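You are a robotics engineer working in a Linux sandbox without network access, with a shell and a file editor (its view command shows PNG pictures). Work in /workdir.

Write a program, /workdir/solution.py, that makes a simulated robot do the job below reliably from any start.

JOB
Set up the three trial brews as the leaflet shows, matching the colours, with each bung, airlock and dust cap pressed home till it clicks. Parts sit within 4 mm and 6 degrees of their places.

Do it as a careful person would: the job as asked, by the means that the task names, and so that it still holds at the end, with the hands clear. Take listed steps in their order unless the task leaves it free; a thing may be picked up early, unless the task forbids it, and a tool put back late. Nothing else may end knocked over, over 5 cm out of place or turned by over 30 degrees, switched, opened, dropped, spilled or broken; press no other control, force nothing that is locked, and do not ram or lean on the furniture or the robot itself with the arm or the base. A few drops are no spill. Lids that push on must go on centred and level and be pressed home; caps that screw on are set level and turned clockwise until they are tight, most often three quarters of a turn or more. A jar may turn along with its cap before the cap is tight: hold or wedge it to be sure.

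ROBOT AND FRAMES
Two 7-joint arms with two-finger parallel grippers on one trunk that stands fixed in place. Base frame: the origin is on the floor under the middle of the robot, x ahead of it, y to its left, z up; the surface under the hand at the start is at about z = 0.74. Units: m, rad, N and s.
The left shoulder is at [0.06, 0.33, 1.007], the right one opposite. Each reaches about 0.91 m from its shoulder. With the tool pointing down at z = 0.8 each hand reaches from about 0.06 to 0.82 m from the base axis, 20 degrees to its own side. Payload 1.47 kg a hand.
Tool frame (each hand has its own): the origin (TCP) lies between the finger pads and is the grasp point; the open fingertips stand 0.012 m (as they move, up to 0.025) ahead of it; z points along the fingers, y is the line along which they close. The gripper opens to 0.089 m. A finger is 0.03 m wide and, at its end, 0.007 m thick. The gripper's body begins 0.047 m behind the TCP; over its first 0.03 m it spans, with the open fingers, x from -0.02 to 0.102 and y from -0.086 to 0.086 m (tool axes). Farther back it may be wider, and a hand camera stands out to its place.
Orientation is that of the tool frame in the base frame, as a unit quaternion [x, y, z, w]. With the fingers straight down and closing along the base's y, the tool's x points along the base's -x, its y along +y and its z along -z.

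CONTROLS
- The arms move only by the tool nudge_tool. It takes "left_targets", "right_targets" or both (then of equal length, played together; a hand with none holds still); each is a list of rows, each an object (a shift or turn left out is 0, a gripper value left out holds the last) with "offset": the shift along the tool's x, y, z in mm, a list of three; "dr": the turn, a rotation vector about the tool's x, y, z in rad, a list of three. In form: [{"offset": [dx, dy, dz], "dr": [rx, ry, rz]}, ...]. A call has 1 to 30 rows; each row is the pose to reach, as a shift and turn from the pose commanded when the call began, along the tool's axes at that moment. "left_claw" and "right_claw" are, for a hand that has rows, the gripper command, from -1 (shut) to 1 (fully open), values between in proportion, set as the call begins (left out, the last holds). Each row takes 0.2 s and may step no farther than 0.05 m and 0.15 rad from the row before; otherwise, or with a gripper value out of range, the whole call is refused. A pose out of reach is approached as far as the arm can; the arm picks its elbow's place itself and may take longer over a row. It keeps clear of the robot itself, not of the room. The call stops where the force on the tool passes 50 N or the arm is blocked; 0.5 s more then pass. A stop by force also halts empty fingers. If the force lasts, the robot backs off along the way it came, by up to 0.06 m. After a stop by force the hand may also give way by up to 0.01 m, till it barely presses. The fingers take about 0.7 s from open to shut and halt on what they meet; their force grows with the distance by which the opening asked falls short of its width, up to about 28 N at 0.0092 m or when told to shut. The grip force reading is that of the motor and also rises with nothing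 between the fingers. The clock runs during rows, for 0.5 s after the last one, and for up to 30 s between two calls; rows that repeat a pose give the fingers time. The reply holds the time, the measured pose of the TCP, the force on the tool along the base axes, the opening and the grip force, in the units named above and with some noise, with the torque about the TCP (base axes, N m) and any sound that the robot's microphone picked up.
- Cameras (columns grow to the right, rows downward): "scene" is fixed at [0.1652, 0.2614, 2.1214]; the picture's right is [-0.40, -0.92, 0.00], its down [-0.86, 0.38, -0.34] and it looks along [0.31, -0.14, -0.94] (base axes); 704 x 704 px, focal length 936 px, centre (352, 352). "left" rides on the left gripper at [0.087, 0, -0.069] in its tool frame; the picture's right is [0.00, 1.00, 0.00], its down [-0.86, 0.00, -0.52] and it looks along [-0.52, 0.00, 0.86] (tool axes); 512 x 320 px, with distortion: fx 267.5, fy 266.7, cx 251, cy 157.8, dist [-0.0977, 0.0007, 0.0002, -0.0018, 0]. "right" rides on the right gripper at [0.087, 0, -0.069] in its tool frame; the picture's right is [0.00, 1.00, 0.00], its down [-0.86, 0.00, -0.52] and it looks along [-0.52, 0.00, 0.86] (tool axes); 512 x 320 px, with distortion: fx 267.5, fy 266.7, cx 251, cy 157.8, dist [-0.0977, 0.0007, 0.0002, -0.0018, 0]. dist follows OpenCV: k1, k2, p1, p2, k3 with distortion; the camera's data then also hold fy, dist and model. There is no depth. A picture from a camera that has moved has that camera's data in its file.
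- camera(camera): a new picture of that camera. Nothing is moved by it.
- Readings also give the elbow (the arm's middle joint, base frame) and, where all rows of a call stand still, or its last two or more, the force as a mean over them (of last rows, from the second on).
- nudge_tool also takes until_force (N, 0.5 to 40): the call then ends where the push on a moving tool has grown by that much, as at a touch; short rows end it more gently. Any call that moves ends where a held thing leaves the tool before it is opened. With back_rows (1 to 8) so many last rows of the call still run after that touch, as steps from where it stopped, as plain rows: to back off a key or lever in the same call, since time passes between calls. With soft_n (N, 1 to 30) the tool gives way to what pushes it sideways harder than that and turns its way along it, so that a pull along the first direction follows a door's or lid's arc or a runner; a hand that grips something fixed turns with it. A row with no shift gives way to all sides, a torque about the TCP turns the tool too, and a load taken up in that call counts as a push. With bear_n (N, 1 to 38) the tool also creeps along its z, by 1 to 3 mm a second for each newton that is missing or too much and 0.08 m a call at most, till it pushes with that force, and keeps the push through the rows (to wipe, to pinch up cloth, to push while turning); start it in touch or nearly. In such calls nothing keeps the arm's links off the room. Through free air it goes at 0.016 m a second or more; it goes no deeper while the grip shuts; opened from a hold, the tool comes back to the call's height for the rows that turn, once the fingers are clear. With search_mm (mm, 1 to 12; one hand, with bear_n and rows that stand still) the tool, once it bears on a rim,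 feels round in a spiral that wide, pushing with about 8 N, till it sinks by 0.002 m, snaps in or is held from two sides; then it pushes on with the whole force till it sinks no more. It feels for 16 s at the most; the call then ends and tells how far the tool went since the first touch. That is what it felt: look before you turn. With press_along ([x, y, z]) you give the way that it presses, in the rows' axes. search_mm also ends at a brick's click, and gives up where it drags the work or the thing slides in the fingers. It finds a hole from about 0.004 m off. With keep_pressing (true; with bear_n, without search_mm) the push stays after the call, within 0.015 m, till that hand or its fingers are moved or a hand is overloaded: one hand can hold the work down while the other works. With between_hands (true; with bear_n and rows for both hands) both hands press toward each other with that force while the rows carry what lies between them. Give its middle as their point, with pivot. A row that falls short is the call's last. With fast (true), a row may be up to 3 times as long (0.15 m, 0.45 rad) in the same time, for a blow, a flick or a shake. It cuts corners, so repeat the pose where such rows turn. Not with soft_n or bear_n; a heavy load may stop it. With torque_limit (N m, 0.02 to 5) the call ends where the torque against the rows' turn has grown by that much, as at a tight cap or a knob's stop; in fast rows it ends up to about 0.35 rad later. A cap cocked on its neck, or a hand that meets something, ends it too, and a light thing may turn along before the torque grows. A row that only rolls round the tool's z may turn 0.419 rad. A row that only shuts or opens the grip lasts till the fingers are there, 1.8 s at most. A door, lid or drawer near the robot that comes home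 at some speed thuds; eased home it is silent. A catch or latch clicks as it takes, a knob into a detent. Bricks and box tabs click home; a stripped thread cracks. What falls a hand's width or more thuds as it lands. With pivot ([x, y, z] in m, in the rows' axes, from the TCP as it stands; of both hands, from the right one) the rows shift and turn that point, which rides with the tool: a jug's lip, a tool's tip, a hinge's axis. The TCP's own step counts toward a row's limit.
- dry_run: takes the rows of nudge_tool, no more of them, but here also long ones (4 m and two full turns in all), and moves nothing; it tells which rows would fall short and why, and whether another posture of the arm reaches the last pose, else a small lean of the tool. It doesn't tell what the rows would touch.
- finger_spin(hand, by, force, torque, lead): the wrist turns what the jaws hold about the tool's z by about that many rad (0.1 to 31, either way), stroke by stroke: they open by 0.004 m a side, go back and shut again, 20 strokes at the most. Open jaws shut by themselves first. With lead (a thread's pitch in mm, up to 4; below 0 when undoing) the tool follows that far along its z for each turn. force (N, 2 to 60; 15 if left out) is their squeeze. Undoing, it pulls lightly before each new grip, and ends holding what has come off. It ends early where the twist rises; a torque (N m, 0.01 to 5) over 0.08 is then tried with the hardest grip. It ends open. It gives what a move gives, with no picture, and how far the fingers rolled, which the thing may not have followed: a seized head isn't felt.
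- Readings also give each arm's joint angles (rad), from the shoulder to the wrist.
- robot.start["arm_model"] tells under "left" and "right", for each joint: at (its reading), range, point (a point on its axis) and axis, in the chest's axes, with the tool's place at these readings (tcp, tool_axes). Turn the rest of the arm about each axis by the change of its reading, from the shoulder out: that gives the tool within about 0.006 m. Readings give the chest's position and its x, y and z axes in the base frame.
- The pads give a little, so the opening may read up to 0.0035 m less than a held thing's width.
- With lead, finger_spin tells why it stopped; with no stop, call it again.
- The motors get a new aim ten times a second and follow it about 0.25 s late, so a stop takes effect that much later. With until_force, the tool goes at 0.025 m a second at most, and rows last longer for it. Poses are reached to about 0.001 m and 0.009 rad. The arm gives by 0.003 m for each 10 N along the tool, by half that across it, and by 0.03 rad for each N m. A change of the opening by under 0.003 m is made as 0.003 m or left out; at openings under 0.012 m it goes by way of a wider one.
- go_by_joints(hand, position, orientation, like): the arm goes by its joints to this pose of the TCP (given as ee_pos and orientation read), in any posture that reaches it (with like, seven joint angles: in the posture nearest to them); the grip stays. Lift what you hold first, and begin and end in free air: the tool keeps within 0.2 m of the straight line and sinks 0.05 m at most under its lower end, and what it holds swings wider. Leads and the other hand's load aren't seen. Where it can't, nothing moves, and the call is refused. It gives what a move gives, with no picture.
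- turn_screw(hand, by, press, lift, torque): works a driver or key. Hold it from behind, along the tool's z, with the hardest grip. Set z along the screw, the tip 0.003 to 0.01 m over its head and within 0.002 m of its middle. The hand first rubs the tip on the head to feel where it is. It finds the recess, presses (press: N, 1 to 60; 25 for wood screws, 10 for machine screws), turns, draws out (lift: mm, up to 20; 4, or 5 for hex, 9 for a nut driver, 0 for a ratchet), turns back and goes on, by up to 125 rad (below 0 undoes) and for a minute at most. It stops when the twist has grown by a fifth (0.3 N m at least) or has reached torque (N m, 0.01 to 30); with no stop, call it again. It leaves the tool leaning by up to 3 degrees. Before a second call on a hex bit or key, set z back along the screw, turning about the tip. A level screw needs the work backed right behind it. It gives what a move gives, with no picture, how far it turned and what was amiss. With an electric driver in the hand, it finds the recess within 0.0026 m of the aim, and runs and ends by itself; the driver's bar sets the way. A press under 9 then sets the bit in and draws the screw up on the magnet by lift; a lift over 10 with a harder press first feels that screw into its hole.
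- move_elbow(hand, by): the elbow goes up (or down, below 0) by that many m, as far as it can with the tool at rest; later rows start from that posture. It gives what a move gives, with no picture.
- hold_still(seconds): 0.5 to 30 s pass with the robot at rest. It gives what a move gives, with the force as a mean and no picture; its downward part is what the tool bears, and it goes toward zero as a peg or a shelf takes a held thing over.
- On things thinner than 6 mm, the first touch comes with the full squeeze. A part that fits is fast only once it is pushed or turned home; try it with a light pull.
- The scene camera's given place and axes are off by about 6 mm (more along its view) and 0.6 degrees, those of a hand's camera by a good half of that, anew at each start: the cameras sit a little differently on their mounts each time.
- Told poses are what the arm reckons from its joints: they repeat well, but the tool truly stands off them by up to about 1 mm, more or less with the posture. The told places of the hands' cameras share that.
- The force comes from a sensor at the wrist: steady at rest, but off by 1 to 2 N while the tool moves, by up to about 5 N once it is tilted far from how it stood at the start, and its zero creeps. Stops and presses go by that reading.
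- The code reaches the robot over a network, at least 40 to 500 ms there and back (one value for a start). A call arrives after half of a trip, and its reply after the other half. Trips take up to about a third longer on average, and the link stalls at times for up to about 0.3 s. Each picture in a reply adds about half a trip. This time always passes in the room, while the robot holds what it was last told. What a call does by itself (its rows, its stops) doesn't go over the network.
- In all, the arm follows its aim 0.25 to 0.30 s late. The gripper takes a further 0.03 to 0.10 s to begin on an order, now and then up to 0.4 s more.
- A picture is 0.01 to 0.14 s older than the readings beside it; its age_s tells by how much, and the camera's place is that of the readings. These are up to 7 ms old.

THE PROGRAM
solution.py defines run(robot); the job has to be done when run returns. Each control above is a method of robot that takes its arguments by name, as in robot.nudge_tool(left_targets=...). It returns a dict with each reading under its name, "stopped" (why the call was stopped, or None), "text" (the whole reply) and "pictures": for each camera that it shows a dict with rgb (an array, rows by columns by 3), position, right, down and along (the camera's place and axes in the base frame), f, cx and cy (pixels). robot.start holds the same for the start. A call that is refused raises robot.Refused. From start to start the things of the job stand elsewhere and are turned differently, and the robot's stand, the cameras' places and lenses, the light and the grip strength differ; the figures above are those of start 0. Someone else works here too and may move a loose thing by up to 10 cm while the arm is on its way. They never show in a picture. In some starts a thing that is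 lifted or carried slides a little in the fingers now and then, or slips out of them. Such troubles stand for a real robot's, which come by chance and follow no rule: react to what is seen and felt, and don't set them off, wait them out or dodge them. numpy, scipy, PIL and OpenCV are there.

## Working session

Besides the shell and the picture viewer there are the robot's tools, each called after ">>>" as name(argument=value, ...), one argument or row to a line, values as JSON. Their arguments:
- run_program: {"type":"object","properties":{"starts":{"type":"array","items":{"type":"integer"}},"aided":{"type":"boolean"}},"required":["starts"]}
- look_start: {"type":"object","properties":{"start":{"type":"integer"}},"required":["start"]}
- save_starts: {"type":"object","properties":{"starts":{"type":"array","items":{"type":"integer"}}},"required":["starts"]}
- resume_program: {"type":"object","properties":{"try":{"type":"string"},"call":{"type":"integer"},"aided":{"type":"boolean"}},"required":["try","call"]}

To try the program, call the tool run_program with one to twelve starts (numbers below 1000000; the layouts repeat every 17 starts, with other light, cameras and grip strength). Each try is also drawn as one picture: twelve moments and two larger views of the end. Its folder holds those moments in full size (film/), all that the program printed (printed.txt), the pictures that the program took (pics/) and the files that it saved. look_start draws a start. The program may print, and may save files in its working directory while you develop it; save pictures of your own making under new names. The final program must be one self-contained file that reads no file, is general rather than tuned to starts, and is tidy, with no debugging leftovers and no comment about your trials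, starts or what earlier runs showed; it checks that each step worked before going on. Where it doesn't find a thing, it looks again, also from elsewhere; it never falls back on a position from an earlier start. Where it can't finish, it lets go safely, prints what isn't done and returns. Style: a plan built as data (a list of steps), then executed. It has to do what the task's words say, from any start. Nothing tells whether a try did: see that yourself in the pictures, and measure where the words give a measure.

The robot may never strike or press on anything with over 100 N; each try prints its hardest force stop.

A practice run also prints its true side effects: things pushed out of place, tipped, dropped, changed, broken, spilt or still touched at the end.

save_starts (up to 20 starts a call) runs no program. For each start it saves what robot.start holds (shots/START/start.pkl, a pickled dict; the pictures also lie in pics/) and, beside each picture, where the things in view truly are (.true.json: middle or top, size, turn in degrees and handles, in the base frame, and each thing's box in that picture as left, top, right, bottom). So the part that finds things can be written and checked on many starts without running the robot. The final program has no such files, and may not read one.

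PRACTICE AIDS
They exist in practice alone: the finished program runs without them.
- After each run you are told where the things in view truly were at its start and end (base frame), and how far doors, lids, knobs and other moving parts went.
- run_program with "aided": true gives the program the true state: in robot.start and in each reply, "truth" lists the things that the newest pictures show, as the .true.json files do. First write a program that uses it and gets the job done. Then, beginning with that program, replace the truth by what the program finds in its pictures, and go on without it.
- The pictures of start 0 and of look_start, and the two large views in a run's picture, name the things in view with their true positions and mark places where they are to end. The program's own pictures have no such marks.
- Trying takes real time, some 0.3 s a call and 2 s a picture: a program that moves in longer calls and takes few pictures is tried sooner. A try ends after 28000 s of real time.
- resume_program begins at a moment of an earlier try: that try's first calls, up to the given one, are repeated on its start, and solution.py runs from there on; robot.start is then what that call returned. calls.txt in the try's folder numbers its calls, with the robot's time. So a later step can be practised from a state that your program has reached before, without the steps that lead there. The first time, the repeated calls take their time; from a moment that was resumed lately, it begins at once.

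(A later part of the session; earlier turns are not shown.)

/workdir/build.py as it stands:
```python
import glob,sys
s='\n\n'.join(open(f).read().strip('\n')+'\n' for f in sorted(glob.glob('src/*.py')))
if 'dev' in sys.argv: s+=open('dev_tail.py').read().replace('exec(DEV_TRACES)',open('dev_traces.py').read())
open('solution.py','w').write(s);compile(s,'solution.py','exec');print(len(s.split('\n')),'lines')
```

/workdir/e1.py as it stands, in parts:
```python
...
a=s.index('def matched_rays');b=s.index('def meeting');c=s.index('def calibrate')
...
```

```bash
cd /workdir && sed -n 200,500p src/k_job.py
```

```text
        goal = shifted(reach.tool, now.middle - part.middle)
        arm.move(shifted(goal, share * reach.way))
        arm.line(goal, step=0.01, until_force=TOUCH_FORCE)
        arrived = norm(arm.tool[:3, 3] - goal[:3, 3]) < 0.004
        inside = now.moved(np.linalg.inv(arm.tool))
        if arrived:
            arm.jaws(0)
        if not arrived or not -0.007 < arm.gap - reach.hold.width < 0.004:
            self.missed += list(fingertips(goal, reach.hold.width))
            self.let_go(reach)
            raise Trouble(f"the fingers missed the {part}")
        axis = unit(inside.axis * (1, 0, 1)) if abs(inside.axis[1]) < 0.7 else unit(inside.axis * (0, 1, 0))
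        arm.held = replace(inside, middle=inside.middle * (1, 0, 1), axis=axis)
        del self.scene.loose[part.kind, part.colour]
        arm.rise(HOVER * UP)
        self.look_past(arm)

    def let_go(self, reach):
        reach.arm.held = None
        reach.arm.jaws(reach.opening)
        reach.arm.rise(reach.way)

    def replan(self, arm, goals, close):
        """The best way to set down what an arm holds, as it truly lies in the fingers."""
        hold = Hold(np.linalg.inv(arm.held.frame), arm.gap + (0.005 if arm.held.kind == BUNG else 0.001), FOR_ALL, 0, ())
        found = self.puts(arm, [hold], goals, close) or self.puts(arm, [hold], shifted(goals, 0.004 * UP), close)
        if not found:
            raise Trouble(f"there is no way to set down the {arm.held}")
        return found[0]

    def set_aside(self, arm, goals):
        """Lays what an arm holds on a free spot of the table."""
        reach = self.replan(arm, goals, [])
        self.send(arm, reach.posture)
        arm.line(shifted(reach.tool, -(LAID_FROM + 0.008) * UP), until_force=TOUCH_FORCE)
        part = arm.held.moved(arm.tool)
        self.scene.loose[part.kind, part.colour] = part
        self.let_go(reach)

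    def shift(self, kind, colour):
        """Moves a part to a free spot. Tells whether there was a way."""
        part, views, carry = self.prepare(kind, colour, bearable=0)
        if carry.pick:
            self.take(part, views, carry.pick)
            self.set_aside(carry.pick.arm, carry.rests)
        return carry.pick is not None

    def make_room(self, part):
        """Moves the nearest neighbour of a part out of its way."""
        for other in sorted(self.scene.loose.values(), key=lambda other: norm(other.middle - part.middle))[1:4]:
            if norm(other.middle - part.middle) < 0.15 and self.shift(other.kind, other.colour):
                return
        raise Trouble(f"there is no way to take the {part}")

    def urgent(self, part):
        """Whether a part beyond the holder can't go straight to its seat in its turn, and is as easy to move now as then."""
        later = copy.copy(self)
        later.scene = self.scene.later(part.kind)
        if part.middle[0] < self.scene.holder.frame[0, 3] or later.choose(part, None).cost < EASY:
            return False
        rests = self.resting_frames(part.kind)
        return self.choose(part, None, rests).cost < later.choose(part, None, rests).cost + 1

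    # -- Seating a part

    def place(self, kind, colour):
        """Takes a part to its seat, by way of the table if it can't be gripped as it lies."""
        for detours in range(5):
            part, views, carry = self.prepare(kind, colour, bearable=BEARABLE + 3 * detours)
            seat = self.scene.seat(kind, colour)
            if norm((part.foot - seat.foot) * (1, 1, 0.4)) < 0.005 and part.lean < 0.15:
                del self.scene.loose[kind, colour]
                return
            if not carry.pick:
                self.make_room(part)
                continue
            self.take(part, views, carry.pick)
            if carry.rests is None:
                return self.insert(carry.pick.arm, kind, colour)
            self.set_aside(carry.pick.arm, carry.rests)
        raise Trouble(f"there is no way to bring the {colour} {kind.name} to its place")

    def aim(self, reach, kind, colour, attempt):
        """Looks at a seat, in turn from near the start of a reach and from all round.

        Gives the part as it is to sit, and the tool's pose for that."""
        arm, holder, like = reach.arm, self.scene.holder, None if attempt % 2 else shifted(reach.tool, reach.way)
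        if kind == BOTTLE:
            mark, points = holder.dot(colour), np.array([holder.dot(own).top + 0.003 * UP for own in COLOURS + (colour, colour)])
        else:
            mark = self.scene.brew(colour)
            points = mark.hull()[mark.hull()[:, 2] > HOLDER_TOP + 0.03]
        _, below = self.watch(arm, self.inspect(arm, mark, 3 if attempt else 2, points, like), kind, colour)
        seat = Part.standing(kind, colour, below.top - kind.sinks * below.axis, below.axis) if below else self.scene.seat(kind, colour)
        held = arm.held.moved(reach.tool)
        swing = turn(unit(np.cross(held.axis, seat.axis)) * angle_between(held.axis, seat.axis))
        return seat, pose(swing @ reach.tool[:3, :3], seat.foot + swing @ (reach.tool[:3, 3] - held.foot))

    def insert(self, arm, kind, colour):
        """Sets what an arm holds into its seat, and pushes it home if it clicks there."""
        for attempt in range(3):
            reach = self.replan(arm, self.scene.seat(kind, colour).frame @ SPINS, self.beneath(colour))
            seat, seated = self.aim(reach, kind, colour, attempt)
            if norm(seated[:3, 3] - reach.tool[:3, 3]) > 0.015 or norm(turn_of(seated[:3, :3].T @ reach.tool[:3, :3])) > 0.15:
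                continue
            self.send(arm, reach.posture)
            if self.enter(arm, seated, kind, (HOPS if attempt else HOPS[:7]) * (2 if kind == BOTTLE else 1)):
                if kind == BOTTLE or self.push(arm, seated, HELD_FORCE):
                    self.home.add((kind, colour))
                else:
                    self.look_past(arm)
                if (kind, colour) in self.home or arm.held.moved(arm.tool).foot[2] < seat.foot[2] + kind.sinks - 0.003:
                    self.scene.placed[colour].append(kind)
                    return self.let_go(reach)
            arm.move(shifted(seated, HOVER * UP), within=0.01)
        raise Trouble(f"the {colour} {kind.name} would not go in")

    def probe(self, arm, seated, kind):
        """Lowers a part gently towards its seat. Gives how deep it has gone in."""
        arm.move(shifted(seated, (kind.sinks + 0.005) * UP), within=0.0007)
        arm.line(shifted(seated, -0.006 * UP), step=0.003, until_force=PROBE_FORCE)
        return kind.sinks - (arm.tool[2, 3] - seated[2, 3])

    def enter(self, arm, seated, kind, hops):
        """Tries places close to a seat till a part goes in and doesn't land on the rim. Tells whether it did."""
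        depths, enough = [], 0.0025 if kind == BUNG else 0.5 * kind.sinks
        for hop in hops:
            depths.append(self.probe(arm, shifted(seated, hop), kind))
            if depths[-1] > max(depths[:-1], default=-np.inf) - 0.001 and max(depths[-1], depths[-1] - min(depths)) > enough:
                return depths[-1] < kind.sinks + 0.0045
            arm.line(shifted(arm.tool, (max(depths[-1], 0) + 0.005) * UP))
            if max(depths) - min(depths) > enough:
                return self.probe(arm, shifted(seated, hops[np.argmax(depths)]), kind) > max(depths) - 0.001
        return False

    def push(self, arm, seated, force):
        """Pushes down bit by bit till there is a click, and eases off again. Tells whether there was one."""
        clicks, start, unloaded, sent = arm.clicks, arm.tool, arm.force, np.zeros(3)
        for _ in range(16):
            load, now = arm.force - unloaded, arm.tool[:3, 3]
            if arm.clicks > clicks or load[2] > force or now[2] < seated[2, 3] - 0.007:
                break
            step = (0.6 * (start[:3, 3] - now) + 0.0003 * load) * (1, 1, 0) - 0.004 * UP
            stopped = arm.line(pose(blend(arm.tool, start, 0.6)[:3, :3], now + step))
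            sent = arm.tool[:3, 3] - start[:3, 3] if stopped else sent + step
            if stopped:
                break
        arm.line(shifted(arm.tool, 0.85 * (arm.tool[:3, 3] - start[:3, 3] - sent)))
        return arm.clicks > clicks

    def reach_top(self, colour, frames, options, spare):
        """The best way for either hand to reach the top of a brew."""
        found = [reach for arm in self.arms
                 for reach in reaches(arm, frames, options, self.things(arm, without=self.scene.brew(colour)),
                                      self.scene.floor, [], openings=((spare, 0.0),))]
        if not found:
            raise Trouble(f"there is no way to reach the {colour} brew")
        return min(found, key=lambda reach: reach.cost)

    def straighten(self, cap):
        """Brings the cap of a brew that leans back over its well, by closing the jaws round it there."""
        seat = self.scene.seat(CAP, cap.colour)
        azimuth = np.arctan2(*(cap.middle - seat.middle)[1::-1])
        frames = level([(*seat.foot[:2], azimuth + side * np.pi / 2) for side in (-1, 1)], seat.foot[2])
        reach = self.reach_top(cap.colour, frames, [hold for hold in holds(CAP) if hold.use == FOR_ALL], WIDE_OPEN)
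        reach.arm.jaws(reach.opening)
        self.send(reach.arm, reach.posture)
        if not reach.arm.line(reach.tool, until_force=TOUCH_FORCE):
            reach.arm.jaws(reach.hold.width + 0.002)
        self.let_go(reach)

    def press(self, kind, colour):
        """Presses a part home from above with the fingertips."""
        seat = self.scene.seat(kind, colour)
        reach = self.reach_top(colour, seat.frame @ SPINS, presses(kind), 0.0)
        arm, part = reach.arm, self.examine(reach.arm, kind, colour)
        seated = shifted(reach.tool, (part.top - seat.top) * (1, 1, 0))
        arm.jaws(PRESSING_GAP)
        self.send(arm, reach.posture)
        arm.move(shifted(seated, (kind.sinks + 0.008) * UP))
        arm.line(shifted(seated, -0.004 * UP), step=0.004, until_force=PROBE_FORCE)
        clicked = self.push(arm, seated, PRESS_FORCE)
        arm.rise(reach.way)
        if not clicked and self.examine(arm, kind, colour).top[2] > seat.top[2] + 0.0015:
            raise Trouble(f"the {seat} has not clicked")

    # -- The steps

    def fetch(self):
        """Brings parts that the brews may shut in to free spots; twice over, as one may be in the way of another."""
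        if self.scene.doubted:
            self.survey()
        for _, kind, colour in itertools.product(range(2), KINDS[1:], COLOURS):
            if (kind, colour) in self.scene.loose and self.urgent(self.scene.loose[kind, colour]):
                self.shift(kind, colour)

    def fit(self, kind, colour):
        """Brings a part to its seat and sees that it is home. One that isn't on the table may have fallen into its seat."""
        if self.scene.doubted or (kind, colour) in self.scene.missing():
            self.survey()
        if (kind, colour) in self.scene.loose:
            self.place(kind, colour)
        if kind not in self.scene.placed[colour]:
            self.scene.placed[colour].append(kind)
        if (kind, colour) not in self.home:
            if kind == BOTTLE:
                self.examine(self.nearer(self.scene.holder.well(colour)), kind, colour)
            else:
                self.press(kind, colour)
            self.home.add((kind, colour))

    def check(self, kind, colour):
        """Sees that a brew stands complete and upright, up to its last part."""
        if self.scene.doubted:
            self.survey()
        part = self.examine(self.nearer(self.scene.holder.well(colour)), kind, colour)
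        off = part.top - self.scene.seat(kind, colour).top
        if norm(off[:2]) > 0.007:
            self.straighten(part)
            raise Trouble(f"the {colour} brew leans")
        if off[2] > 0.003:
            self.home.discard((kind, colour))
            raise Trouble(f"the {colour} {kind.name} is not home")

    def clear(self):
        """Takes the hands away from the work."""
        for arm in self.arms:
            self.park(arm)

    def recover(self):
        """Backs off from whatever is close, and lays down what is held."""
        for arm in self.arms:
            with contextlib.suppress(*FAULTS):
                if arm.room(arm.posture, self.scene.floor + self.scene.furniture() + self.scene.parts())[1][0] < 0.015:
                    arm.rise(0.05 * UP)
            for leans in (None, None, (0, np.pi / 3), (0, np.pi / 3, np.pi)):
                with contextlib.suppress(*FAULTS):
                    if arm.held:
                        self.set_aside(arm, self.resting_frames(arm.held.kind, leans))
            if arm.held:
                with contextlib.suppress(*FAULTS):
                    arm.line(shifted(arm.tool, (TABLE - arm.tool[2, 3]) * UP), until_force=TOUCH_FORCE)
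                    arm.held = None
                    arm.jaws(arm.gap + 0.015)
                    arm.rise(HOVER * UP)
        self.scene.doubted |= bool(self.scene.missing())


# ----------------------------------------------------------------------------------------------
# The plan. As on the leaflet: all bottles, all bungs, all airlocks, all dust caps.
# ----------------------------------------------------------------------------------------------
TRIES = 8


@dataclass(frozen=True)
class Step:
    stage: int              # the steps of one stage may be taken in any order
    words: str
    action: object
    part: tuple = ()        # its kind and colour
    needed: bool = True


PLAN = ([Step(0, "look over the table", Job.survey),
         Step(1, "bring far parts within easy reach", Job.fetch, needed=False)]
        + [Step(stage, f"seat the {colour} {kind.name}", Job.fit, (kind, colour))
           for stage, kind in enumerate(KINDS, 2) for colour in COLOURS]
        + [Step(6, f"check the {colour} brew", Job.check, (CAP, colour)) for colour in COLOURS]
        + [Step(7, "take the hands away", Job.clear)])


def run(robot):
    job, done, troubles = Job(robot), set(), {step: [] for step in PLAN}

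    def due(step):
        """Whether a step is still to be tried, and all that it builds on is done."""
        earlier = [other for other in PLAN if other.needed and other.stage < step.stage and other.part[1:] in ((), step.part[1:])]
        return step not in done and len(troubles[step]) < TRIES and (step is PLAN[-1] or done.issuperset(earlier))

    def order(step):
        """Within a stage, parts that lie come first: the hand needs the most room to seat them."""
        return step.stage, len(troubles[step]) // 2, -getattr(job.scene.loose.get(step.part), "lean", 0)

    while any(map(due, PLAN)):
        step = min(filter(due, PLAN), key=order)
        try:
            step.action(job, *step.part)
            done.add(step)
        except FAULTS as trouble:
            troubles[step].append(str(trouble))
            job.recover()
            done = {other for other in done if not other.part or other.part in job.home}
    for step in PLAN:
        if step.needed and step not in done:
            print(f"Not done: {step.words}", *troubles[step][-1:], sep="; ")
```

```bash
cd /workdir && python3 build.py && cp solution.py final_A.py && grep -n -i -E "truth|open\(|pickle|debug|todo|start [0-9]|run [0-9]" solution.py; python3 -m pyflakes solution.py 2>&1 | head; awk 'length>135' solution.py | wc -l
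```

```text
2196 lines
python3.13: No module named pyflakes
5
```

>>> run_program(
  starts=[102,103,104,105,106,107,108,109,110,111],
  aided=false,
)

```text
start 102: the program ran to its end; ended at 1282 s after 791 calls; force stops 0; side effects: none; picture: runs/028_start102/film.png
truly, at the start (base frame, m): bottle holder middle [0.663, -0.006, 0.76], turned 9.0 degrees; trial bottle middle [0.757, 0.4, 0.817], turned -141.0 degrees; trial bottle middle [0.722, 0.251, 0.817], turned 59.0 degrees; trial bottle middle [0.463, 0.372, 0.769], turned 110.0 degrees; bored bung middle [0.761, -0.127, 0.754], turned -54.0 degrees; airlock middle [0.729, -0.202, 0.788], turned 81.0 degrees; dust cap middle [0.616, -0.339, 0.756], turned 104.0 degrees; bored bung middle [0.587, -0.123, 0.755], turned 179.0 degrees; airlock middle [0.844, -0.195, 0.754], turned -177.0 degrees; dust cap middle [0.673, -0.332, 0.756], turned -90.0 degrees; bored bung middle [0.55, -0.276, 0.755], turned -81.0 degrees; airlock middle [0.695, -0.258, 0.765], turned -138.0 degrees; dust cap middle [0.673, -0.188, 0.756], turned -90.0 degrees
truly, at the end (base frame, m): bottle holder middle [0.662, -0.006, 0.76], turned 9.0 degrees; trial bottle middle [0.574, -0.02, 0.821], turned 155.0 degrees; trial bottle middle [0.661, -0.006, 0.821], turned 35.0 degrees; trial bottle middle [0.751, 0.01, 0.821], turned -166.0 degrees; bored bung middle [0.574, -0.02, 0.889], turned -6.0 degrees; airlock middle [0.574, -0.02, 0.919], turned 104.0 degrees; dust cap middle [0.574, -0.02, 0.954], turned 149.0 degrees; bored bung middle [0.661, -0.006, 0.889], turned 119.0 degrees; airlock middle [0.661, -0.006, 0.919], turned -83.0 degrees; dust cap middle [0.661, -0.006, 0.954],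 turned -105.0 degrees; bored bung middle [0.751, 0.01, 0.889], turned 93.0 degrees; airlock middle [0.751, 0.01, 0.919], turned 93.0 degrees; dust cap middle [0.751, 0.01, 0.954], turned -60.0 degrees

start 103: the program ran to its end; ended at 962 s after 697 calls; force stops 0; side effects: none; picture: runs/028_start103/film.png
truly, at the start (base frame, m): bottle holder middle [0.67, 0.103, 0.76], turned 178.0 degrees; trial bottle middle [0.698, 0.479, 0.817], turned -75.0 degrees; trial bottle middle [0.606, 0.203, 0.784], turned 55.0 degrees; trial bottle middle [0.598, 0.594, 0.769], turned -6.0 degrees; bored bung middle [0.59, -0.237, 0.764], turned -10.0 degrees; airlock middle [0.584, -0.088, 0.762], turned 131.0 degrees; dust cap middle [0.794, -0.224, 0.753], turned 157.0 degrees; bored bung middle [0.579, -0.153, 0.764], turned -54.0 degrees; airlock middle [0.683, -0.229, 0.764], turned 87.0 degrees; dust cap middle [0.661, -0.264, 0.756], turned 79.0 degrees; bored bung middle [0.713, -0.173, 0.764], turned 112.0 degrees; airlock middle [0.713, -0.325, 0.765], turned 16.0 degrees; dust cap middle [0.65, -0.106, 0.756], turned -93.0 degrees; bottle board middle [0.637, 0.387, 0.745], turned -95.0 degrees
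truly, at the end (base frame, m): bottle holder middle [0.67, 0.103, 0.76], turned 178.0 degrees; trial bottle middle [0.761, 0.099, 0.821], turned -120.0 degrees; trial bottle middle [0.67, 0.102, 0.821], turned 82.0 degrees; trial bottle middle [0.58, 0.106, 0.821], turned 12.0 degrees; bored bung middle [0.761, 0.099, 0.889], turned 20.0 degrees; airlock middle [0.762, 0.099, 0.919], turned -123.0 degrees; dust cap middle [0.762, 0.099, 0.954], turned -168.0 degrees; bored bung middle [0.67, 0.102, 0.889], turned -24.0 degrees; airlock middle [0.67, 0.102, 0.919], turned 59.0 degrees; dust cap middle [0.67, 0.102, 0.954], turned 167.0 degrees; bored bung middle [0.58, 0.106, 0.889], turned 140.0 degrees; airlock middle [0.58, 0.106, 0.919], turned 75.0 degrees; dust cap middle [0.58, 0.106, 0.954], turned 7.0 degrees

start 104: the program ran to its end; ended at 1161 s after 658 calls; force stops 0; side effects: none; picture: runs/028_start104/film.png
truly, at the start (base frame, m): bottle holder middle [0.58, 0.042, 0.76], turned -155.0 degrees; trial bottle middle [0.682, 0.326, 0.817], turned -102.0 degrees; trial bottle middle [0.825, 0.211, 0.769], turned 98.0 degrees; trial bottle middle [0.569, 0.485, 0.769], turned -180.0 degrees; bored bung middle [0.666, -0.391, 0.764], turned -92.0 degrees; airlock middle [0.764, -0.09, 0.755], turned 88.0 degrees; dust cap middle [0.673, -0.322, 0.756], turned -92.0 degrees; bored bung middle [0.545, -0.254, 0.754], turned -112.0 degrees; airlock middle [0.699, -0.455, 0.759], turned -152.0 degrees; dust cap middle [0.65, -0.216, 0.756], turned 48.0 degrees; bored bung middle [0.619, -0.302, 0.764], turned -82.0 degrees; airlock middle [0.838, -0.285, 0.755], turned -12.0 degrees; dust cap middle [0.714, -0.258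, 0.756], turned -2.0 degrees; bottle board middle [0.623, 0.293, 0.745], turned -87.0 degrees; airlock board middle [0.678, -0.322, 0.756], turned -92.0 degrees
truly, at the end (base frame, m): bottle holder middle [0.581, 0.042, 0.76], turned -155.0 degrees; trial bottle middle [0.663, 0.082, 0.821], turned -132.0 degrees; trial bottle middle [0.581, 0.043, 0.821], turned 140.0 degrees; trial bottle middle [0.499, 0.005, 0.821], turned -165.0 degrees; bored bung middle [0.663, 0.082, 0.889], turned 30.0 degrees; airlock middle [0.663, 0.082, 0.919], turned 9.0 degrees; dust cap middle [0.663, 0.082, 0.954], turned -24.0 degrees; bored bung middle [0.581, 0.043, 0.889], turned -88.0 degrees; airlock middle [0.581, 0.043, 0.919], turned -133.0 degrees; dust cap middle [0.581, 0.043, 0.954], turned 121.0 degrees; bored bung middle [0.499, 0.005, 0.889], turned -53.0 degrees; airlock middle [0.499, 0.005, 0.919], turned 74.0 degrees; dust cap middle [0.499, 0.005, 0.954], turned 28.0 degrees

start 105: the program ran to its end; ended at 983 s after 625 calls; force stops 0; side effects: none; picture: runs/028_start105/film.png
truly, at the start (base frame, m): bottle holder middle [0.674, -0.069, 0.76], turned -96.0 degrees; trial bottle middle [0.7, 0.326, 0.817], turned 81.0 degrees; trial bottle middle [0.69, 0.09, 0.801], turned 174.0 degrees; trial bottle middle [0.625, 0.239, 0.817], turned -14.0 degrees; bored bung middle [0.591, -0.447, 0.755], turned -98.0 degrees; airlock middle [0.899, -0.271, 0.754], turned -179.0 degrees; dust cap middle [0.709, -0.345, 0.756], turned -136.0 degrees; bored bung middle [0.62, -0.292, 0.764], turned 134.0 degrees; airlock middle [0.803, -0.36, 0.788], turned -90.0 degrees; dust cap middle [0.73, -0.416, 0.756], turned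 -24.0 degrees; bored bung middle [0.664, -0.403, 0.764], turned -85.0 degrees; airlock middle [0.769, -0.498, 0.758], turned -32.0 degrees; dust cap middle [0.733, -0.267, 0.756], turned -113.0 degrees; bottle board middle [0.668, 0.258, 0.745], turned -89.0 degrees
truly, at the end (base frame, m): bottle holder middle [0.674, -0.069, 0.76], turned -96.0 degrees; trial bottle middle [0.685, 0.02, 0.821], turned 50.0 degrees; trial bottle middle [0.674, -0.068, 0.821], turned 180.0 degrees; trial bottle middle [0.664, -0.158, 0.821], turned -60.0 degrees; bored bung middle [0.685, 0.02, 0.889], turned 26.0 degrees; airlock middle [0.685, 0.02, 0.919], turned -41.0 degrees; dust cap middle [0.685, 0.02, 0.954], turned -135.0 degrees; bored bung middle [0.674, -0.068, 0.889], turned 152.0 degrees; airlock middle [0.674, -0.068, 0.919], turned -59.0 degrees; dust cap middle [0.674, -0.068, 0.954], turned 21.0 degrees; bored bung middle [0.664, -0.159, 0.889], turned -85.0 degrees; airlock middle [0.664, -0.159, 0.919], turned -53.0 degrees; dust cap middle [0.664, -0.159, 0.954], turned -100.0 degrees

start 106: the program ran to its end; ended at 998 s after 668 calls; force stops 0; side effects: none; picture: runs/028_start106/film.png
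truly, at the start (base frame, m): bottle holder middle [0.521, 0.057, 0.76], turned -7.0 degrees; trial bottle middle [0.593, 0.579, 0.769], turned 1.0 degrees; trial bottle middle [0.554, 0.303, 0.817], turned 102.0 degrees; trial bottle middle [0.616, 0.404, 0.817], turned -19.0 degrees; bored bung middle [0.458, -0.219, 0.764], turned -122.0 degrees; airlock middle [0.679, -0.173, 0.788], turned -118.0 degrees; dust cap middle [0.585, -0.216, 0.756], turned 19.0 degrees; bored bung middle [0.546, -0.103, 0.764], turned -118.0 degrees; airlock middle [0.646, -0.237, 0.788], turned -118.0 degrees; dust cap middle [0.548, -0.281, 0.756], turned -21.0 degrees; bored bung middle [0.47, -0.144, 0.754], turned -165.0 degrees; airlock middle [0.707, -0.335, 0.755], turned 144.0 degrees; dust cap middle [0.641, -0.103, 0.754], turned -102.0 degrees; bottle board middle [0.565, 0.39, 0.745], turned -90.0 degrees; airlock board middle [0.579, -0.202, 0.756], turned -118.0 degrees
truly, at the end (base frame, m): bottle holder middle [0.519, 0.058, 0.76], turned -7.0 degrees; trial bottle middle [0.429, 0.07, 0.821], turned -5.0 degrees; trial bottle middle [0.52, 0.058, 0.821], turned 57.0 degrees; trial bottle middle [0.608, 0.047, 0.821], turned -35.0 degrees; bored bung middle [0.429, 0.07, 0.889], turned -107.0 degrees; airlock middle [0.429, 0.07, 0.919], turned -102.0 degrees; dust cap middle [0.429, 0.07, 0.954], turned 81.0 degrees; bored bung middle [0.52, 0.058, 0.889], turned -120.0 degrees; airlock middle [0.52, 0.058, 0.919], turned -74.0 degrees; dust cap middle [0.52, 0.058, 0.954], turned 33.0 degrees; bored bung middle [0.608, 0.047, 0.889], turned 77.0 degrees; airlock middle [0.608, 0.047, 0.919], turned 152.0 degrees; dust cap middle [0.608, 0.047, 0.954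], turned -105.0 degrees

start 107: the program ran to its end; ended at 1035 s after 773 calls; force stops 0; side effects: none; picture: runs/028_start107/film.png
truly, at the start (base frame, m): bottle holder middle [0.617, -0.102, 0.76], turned 103.0 degrees; trial bottle middle [0.599, 0.279, 0.817], turned 8.0 degrees; trial bottle middle [0.578, 0.115, 0.817], turned -165.0 degrees; trial bottle middle [0.473, 0.238, 0.817], turned 174.0 degrees; bored bung middle [0.473, -0.487, 0.764], turned -119.0 degrees; airlock middle [0.723, -0.335, 0.755], turned -3.0 degrees; dust cap middle [0.571, -0.395, 0.756], turned -91.0 degrees; bored bung middle [0.468, -0.313, 0.764], turned 36.0 degrees; airlock middle [0.651, -0.397, 0.788], turned -91.0 degrees; dust cap middle [0.538, -0.483, 0.756], turned -134.0 degrees; bored bung middle [0.514, -0.378, 0.764], turned 149.0 degrees; airlock middle [0.646, -0.538, 0.755], turned -84.0 degrees; dust cap middle [0.575, -0.291, 0.756], turned 97.0 degrees; airlock board middle [0.576, -0.395, 0.756], turned -91.0 degrees; gingham napkin middle [0.576, -0.718, 0.761], its own corners [[0.541, -0.667, 0.74], [0.487, -0.739, 0.74], [0.686, -0.816, 0.74], [0.647, -0.649, 0.74]], 32% lying open; bottle board middle [0.545, 0.191, 0.745], turned -97.0 degrees
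truly, at the end (base frame, m): bottle holder middle [0.618, -0.101, 0.76], turned 103.0 degrees; trial bottle middle [0.638, -0.188, 0.821], turned 4.0 degrees; trial bottle middle [0.617, -0.101, 0.821], turned 150.0 degrees; trial bottle middle [0.598, -0.013, 0.821], turned 175.0 degrees; bored bung middle [0.638, -0.188, 0.889], turned -99.0 degrees; airlock middle [0.638, -0.188, 0.919], turned 54.0 degrees; dust cap middle [0.638, -0.188, 0.954], turned -76.0 degrees; bored bung middle [0.617, -0.101, 0.889], turned 68.0 degrees; airlock middle [0.617, -0.101, 0.919], turned -46.0 degrees; dust cap middle [0.617, -0.101, 0.954], turned -120.0 degrees; bored bung middle [0.598, -0.013, 0.889], turned -172.0 degrees; airlock middle [0.599, -0.013, 0.919], turned 115.0 degrees; dust cap middle [0.599, -0.012, 0.954], turned 126.0 degrees

start 108: the program ran to its end; ended at 1135 s after 678 calls; force stops 1, the hardest at 50 N; side effects: none; picture: runs/028_start108/film.png
truly, at the start (base frame, m): bottle holder middle [0.497, 0.052, 0.76], turned -139.0 degrees; trial bottle middle [0.697, 0.32, 0.817], turned 24.0 degrees; trial bottle middle [0.551, 0.251, 0.817], turned -94.0 degrees; trial bottle middle [0.436, 0.383, 0.769], turned -101.0 degrees; bored bung middle [0.529, -0.359, 0.764], turned 12.0 degrees; airlock middle [0.695, -0.198, 0.788], turned -87.0 degrees; dust cap middle [0.606, -0.271, 0.756], turned -120.0 degrees; bored bung middle [0.521, -0.177, 0.764], turned -175.0 degrees; airlock middle [0.751, -0.267, 0.775], turned -70.0 degrees; dust cap middle [0.623, -0.346, 0.756], turned -87.0 degrees; bored bung middle [0.69, -0.133, 0.755], turned 3.0 degrees; airlock middle [0.703, -0.341, 0.788], turned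 -87.0 degrees; dust cap middle [0.596, -0.169, 0.756], turned -92.0 degrees; airlock board middle [0.624, -0.274, 0.756], turned -87.0 degrees; bottle board middle [0.617, 0.341, 0.745], turned -99.0 degrees
truly, at the end (base frame, m): bottle holder middle [0.497, 0.052, 0.76], turned -139.0 degrees; trial bottle middle [0.566, 0.112, 0.821], turned -21.0 degrees; trial bottle middle [0.497, 0.053, 0.821], turned -110.0 degrees; trial bottle middle [0.429, -0.006, 0.821], turned 65.0 degrees; bored bung middle [0.566, 0.112, 0.889], turned 41.0 degrees; airlock middle [0.566, 0.112, 0.919], turned -55.0 degrees; dust cap middle [0.566, 0.112, 0.954], turned -90.0 degrees; bored bung middle [0.497, 0.053, 0.889], turned -131.0 degrees; airlock middle [0.497, 0.053, 0.919], turned 67.0 degrees; dust cap middle [0.497, 0.053, 0.954], turned -57.0 degrees; bored bung middle [0.429, -0.006, 0.889], turned 60.0 degrees; airlock middle [0.429, -0.006, 0.919], turned -11.0 degrees; dust cap middle [0.429, -0.006, 0.954], turned -92.0 degrees

start 109: the program ran to its end; ended at 1355 s after 963 calls; force stops 0; side effects: none; picture: runs/028_start109/film.png
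truly, at the start (base frame, m): bottle holder middle [0.542, 0.01, 0.76], turned -61.0 degrees; trial bottle middle [0.614, 0.326, 0.817], turned 99.0 degrees; trial bottle middle [0.485, 0.231, 0.817], turned -33.0 degrees; trial bottle middle [0.444, 0.511, 0.769], turned 15.0 degrees; bored bung middle [0.488, -0.366, 0.764], turned -80.0 degrees; airlock middle [0.741, -0.198, 0.755], turned -177.0 degrees; dust cap middle [0.566, -0.28, 0.756], turned 144.0 degrees; bored bung middle [0.464, -0.224, 0.764], turned -80.0 degrees; airlock middle [0.72, -0.307, 0.754], turned -171.0 degrees; dust cap middle [0.589, -0.376, 0.756], turned 97.0 degrees; bored bung middle [0.504, -0.298, 0.764], turned -163.0 degrees; airlock middle [0.692, -0.427, 0.754], turned 102.0 degrees; dust cap middle [0.511, -0.199, 0.756], turned -154.0 degrees; airlock board middle [0.55, -0.283, 0.756], turned -80.0 degrees; bottle board middle [0.52, 0.328, 0.745], turned -73.0 degrees
truly, at the end (base frame, m): bottle holder middle [0.542, 0.01, 0.76], turned -61.0 degrees; trial bottle middle [0.499, 0.088, 0.821], turned 84.0 degrees; trial bottle middle [0.542, 0.011, 0.821], turned -76.0 degrees; trial bottle middle [0.585, -0.068, 0.821], turned -128.0 degrees; bored bung middle [0.499, 0.088, 0.889], turned -42.0 degrees; airlock middle [0.499, 0.088, 0.919], turned -88.0 degrees; dust cap middle [0.499, 0.088, 0.954], turned -178.0 degrees; bored bung middle [0.542, 0.011, 0.889], turned -82.0 degrees; airlock middle [0.542, 0.011, 0.919], turned 45.0 degrees; dust cap middle [0.542, 0.011, 0.954], turned 129.0 degrees; bored bung middle [0.585, -0.068, 0.889], turned 46.0 degrees; airlock middle [0.585, -0.068, 0.919], turned 122.0 degrees; dust cap middle [0.585, -0.068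, 0.954], turned -119.0 degrees

start 110: the program ran to its end; ended at 939 s after 700 calls; force stops 0; side effects: none; picture: runs/028_start110/film.png
truly, at the start (base frame, m): bottle holder middle [0.612, 0.065, 0.76], turned -158.0 degrees; trial bottle middle [0.459, 0.327, 0.769], turned -90.0 degrees; trial bottle middle [0.696, 0.245, 0.817], turned 71.0 degrees; trial bottle middle [0.64, 0.544, 0.769], turned 4.0 degrees; bored bung middle [0.549, -0.313, 0.755], turned -88.0 degrees; airlock middle [0.775, -0.161, 0.788], turned -84.0 degrees; dust cap middle [0.617, -0.275, 0.756], turned 172.0 degrees; bored bung middle [0.517, -0.18, 0.754], turned -87.0 degrees; airlock middle [0.836, -0.224, 0.754], turned 4.0 degrees; dust cap middle [0.656, -0.358, 0.756], turned -137.0 degrees; bored bung middle [0.542, -0.244, 0.755], turned -91.0 degrees; airlock middle [0.835, -0.308, 0.754], turned 177.0 degrees; dust cap middle [0.676, -0.187, 0.756], turned -94.0 degrees; airlock board middle [0.676, -0.259, 0.756], turned -94.0 degrees; bottle board middle [0.668, 0.34, 0.745], turned -90.0 degrees; gingham napkin middle [0.676, -0.568, 0.761], its own corners [[0.641, -0.517, 0.74], [0.587, -0.589, 0.74], [0.786, -0.666, 0.74], [0.747, -0.499, 0.74]], 32% lying open
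truly, at the end (base frame, m): bottle holder middle [0.613, 0.066, 0.76], turned -158.0 degrees; trial bottle middle [0.697, 0.1, 0.821], turned 82.0 degrees; trial bottle middle [0.613, 0.066, 0.821], turned 56.0 degrees; trial bottle middle [0.529, 0.032, 0.821], turned 33.0 degrees; bored bung middle [0.697, 0.1, 0.889], turned -164.0 degrees; airlock middle [0.697, 0.1, 0.919], turned -86.0 degrees; dust cap middle [0.697, 0.1, 0.954], turned -179.0 degrees; bored bung middle [0.613, 0.066, 0.889], turned -21.0 degrees; airlock middle [0.613, 0.066, 0.919], turned 119.0 degrees; dust cap middle [0.613, 0.066, 0.954], turned -141.0 degrees; bored bung middle [0.529, 0.032, 0.889], turned -114.0 degrees; airlock middle [0.53, 0.032, 0.919], turned 154.0 degrees; dust cap middle [0.53, 0.032, 0.954], turned -50.0 degrees

start 111: the program ran to its end; ended at 953 s after 619 calls; force stops 0; side effects: none; picture: runs/028_start111/film.png
truly, at the start (base frame, m): bottle holder middle [0.65, -0.061, 0.76], turned -159.0 degrees; trial bottle middle [0.72, 0.212, 0.817], turned 35.0 degrees; trial bottle middle [0.582, 0.129, 0.817], turned 17.0 degrees; trial bottle middle [0.629, 0.291, 0.817], turned 166.0 degrees; bored bung middle [0.613, -0.347, 0.764], turned 51.0 degrees; airlock middle [0.819, -0.268, 0.755], turned 1.0 degrees; dust cap middle [0.672, -0.36, 0.756], turned -90.0 degrees; bored bung middle [0.574, -0.274, 0.764], turned -157.0 degrees; airlock middle [0.609, -0.45, 0.765], turned -4.0 degrees; dust cap middle [0.673, -0.449, 0.756], turned -110.0 degrees; bored bung middle [0.556, -0.409, 0.754], turned 91.0 degrees; airlock middle [0.816, -0.429, 0.755], turned -1.0 degrees; dust cap middle [0.654, -0.258,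 0.756], turned -76.0 degrees; bottle board middle [0.681, 0.196, 0.745], turned -107.0 degrees; airlock board middle [0.677, -0.36, 0.756], turned -90.0 degrees
truly, at the end (base frame, m): bottle holder middle [0.651, -0.06, 0.76], turned -159.0 degrees; trial bottle middle [0.736, -0.028, 0.821], turned 20.0 degrees; trial bottle middle [0.652, -0.06, 0.821], turned 15.0 degrees; trial bottle middle [0.567, -0.091, 0.821], turned 122.0 degrees; bored bung middle [0.736, -0.028, 0.889], turned 127.0 degrees; airlock middle [0.736, -0.028, 0.919], turned 2.0 degrees; dust cap middle [0.736, -0.028, 0.954], turned -15.0 degrees; bored bung middle [0.652, -0.06, 0.889], turned -159.0 degrees; airlock middle [0.652, -0.06, 0.919], turned -61.0 degrees; dust cap middle [0.652, -0.06, 0.954], turned -50.0 degrees; bored bung middle [0.567, -0.091, 0.889], turned 138.0 degrees; airlock middle [0.567, -0.091, 0.919], turned 72.0 degrees; dust cap middle [0.567, -0.091, 0.954], turned -76.0 degrees
```

```bash
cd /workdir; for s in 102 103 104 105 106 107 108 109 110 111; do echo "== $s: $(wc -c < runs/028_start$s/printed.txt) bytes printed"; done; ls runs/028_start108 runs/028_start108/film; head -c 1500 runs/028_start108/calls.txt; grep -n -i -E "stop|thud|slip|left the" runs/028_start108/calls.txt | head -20
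```

```text
== 102: 0 bytes printed
== 103: 0 bytes printed
== 104: 0 bytes printed
== 105: 0 bytes printed
== 106: 0 bytes printed
== 107: 0 bytes printed
== 108: 0 bytes printed
== 109: 0 bytes printed
== 110: 0 bytes printed
== 111: 0 bytes printed
runs/028_start108:
calls.txt
film
film.png
pics
printed.txt
solution.py

runs/028_start108/film:
00_0s.png
01_38s.png
02_103s.png
03_131s.png
04_189s.png
05_269s.png
06_377s.png
07_519s.png
08_718s.png
09_840s.png
10_990s.png
11_1135s.png
1 1.3 s nudge_tool
2 3.9 s go_by_joints
3 6.5 s go_by_joints
4 9.9 s go_by_joints
5 13.4 s go_by_joints
6 14.8 s hold_still
7 15.2 s camera
8 17.7 s go_by_joints
9 20.0 s go_by_joints
10 21.3 s hold_still
11 21.7 s camera
12 24.0 s go_by_joints
13 26.1 s go_by_joints
14 27.4 s hold_still
15 27.9 s camera
16 31.0 s go_by_joints
17 32.4 s hold_still
18 32.8 s camera
19 36.5 s go_by_joints
20 37.9 s hold_still
21 38.3 s camera
22 39.6 s nudge_tool
23 42.3 s go_by_joints
24 45.4 s go_by_joints
25 46.8 s hold_still
26 47.1 s camera
27 49.6 s go_by_joints
28 51.9 s go_by_joints
29 53.3 s hold_still
30 53.7 s camera
31 56.2 s go_by_joints
32 58.2 s go_by_joints
33 59.6 s hold_still
34 60.0 s camera
35 63.1 s go_by_joints
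36 64.5 s hold_still
37 64.9 s camera
38 68.7 s go_by_joints
39 70.0 s hold_still
40 70.4 s camera
41 102.6 s go_by_joints
42 104.0 s hold_still
43 104.3 s camera
44 106.5 s go_by_joints
45 107.8 s hold_still
46 108.2 s camera
47 111.8 s go_by_joints
48 113.2 s hold_still
49 113.6 s camera
50 115.9 s nudge_tool
51 118.2 s go_by_joints
52 120.5 s go_by_joints
53 122.0 s nudge_tool
54 123.1 s nudge_tool
55 124.5 s hold_still
56 124.8 s camera
57 126.2 s nudge_tool
58 129.2 s nudge_tool
59 131.2 s nudge_tool
60 132.9 s nudge_tool
61 134.3 s hold_still
62 134.7 s camera
63 137.1 s go_by_joints
64 138.7 s go_by_joints
65 141.0 s go_by_joints
66 143.3 s go_by_joints
67 144.7 s hold_still
68 145.1 s camera
69 146.7 s go_by_joints
70 148.1 s hold_still
71 148.4 s camera
72 
```

View /workdir/runs/028_start108/film.png

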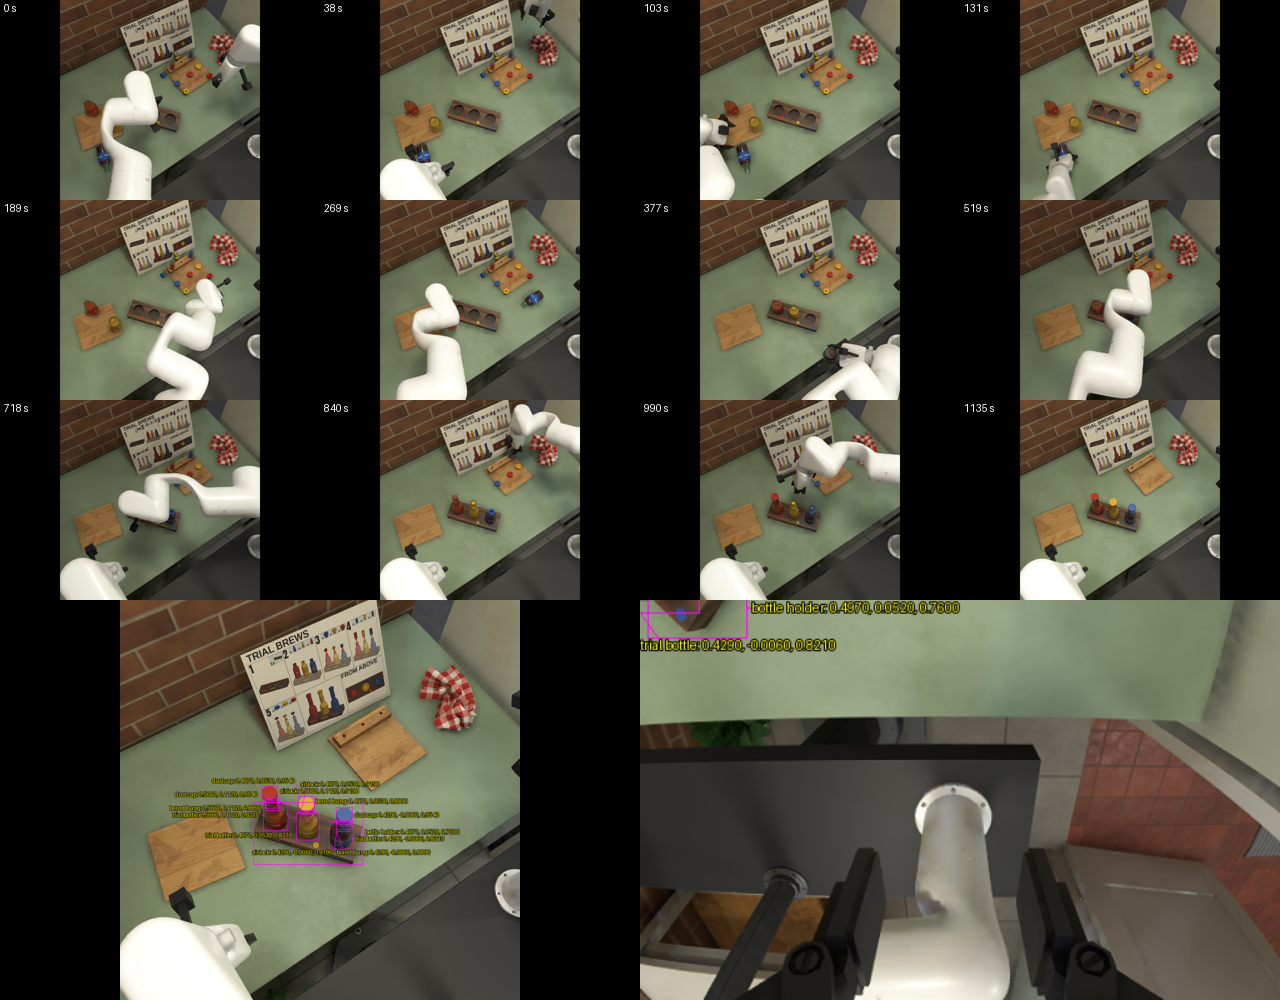

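```bash
cd /workdir && cat > endpics.py <<'E'
import sys,glob,cv2,numpy as np
rows=[]
for d in sorted(glob.glob(f'runs/{sys.argv[1]}_start*')):
    ps=sorted(glob.glob(d+'/pics/*.png'),key=lambda p:int(p.split('/')[-1].split('_')[0]))
    ims=[cv2.resize(cv2.imread(p),(384,240)) for p in (ps[-8],ps[-2])]
    cv2.putText(ims[0],d.split('start')[1],(4,20),0,0.7,(255,255,255),2)
    rows.append(np.hstack(ims))
if len(rows)%2: rows.append(rows[0]*0)
cv2.imwrite('v/a.png',np.vstack([np.hstack(rows[i:i+2]) for i in range(0,len(rows),2)]))
E
python3 endpics.py 028
```

```text
(no output)
```

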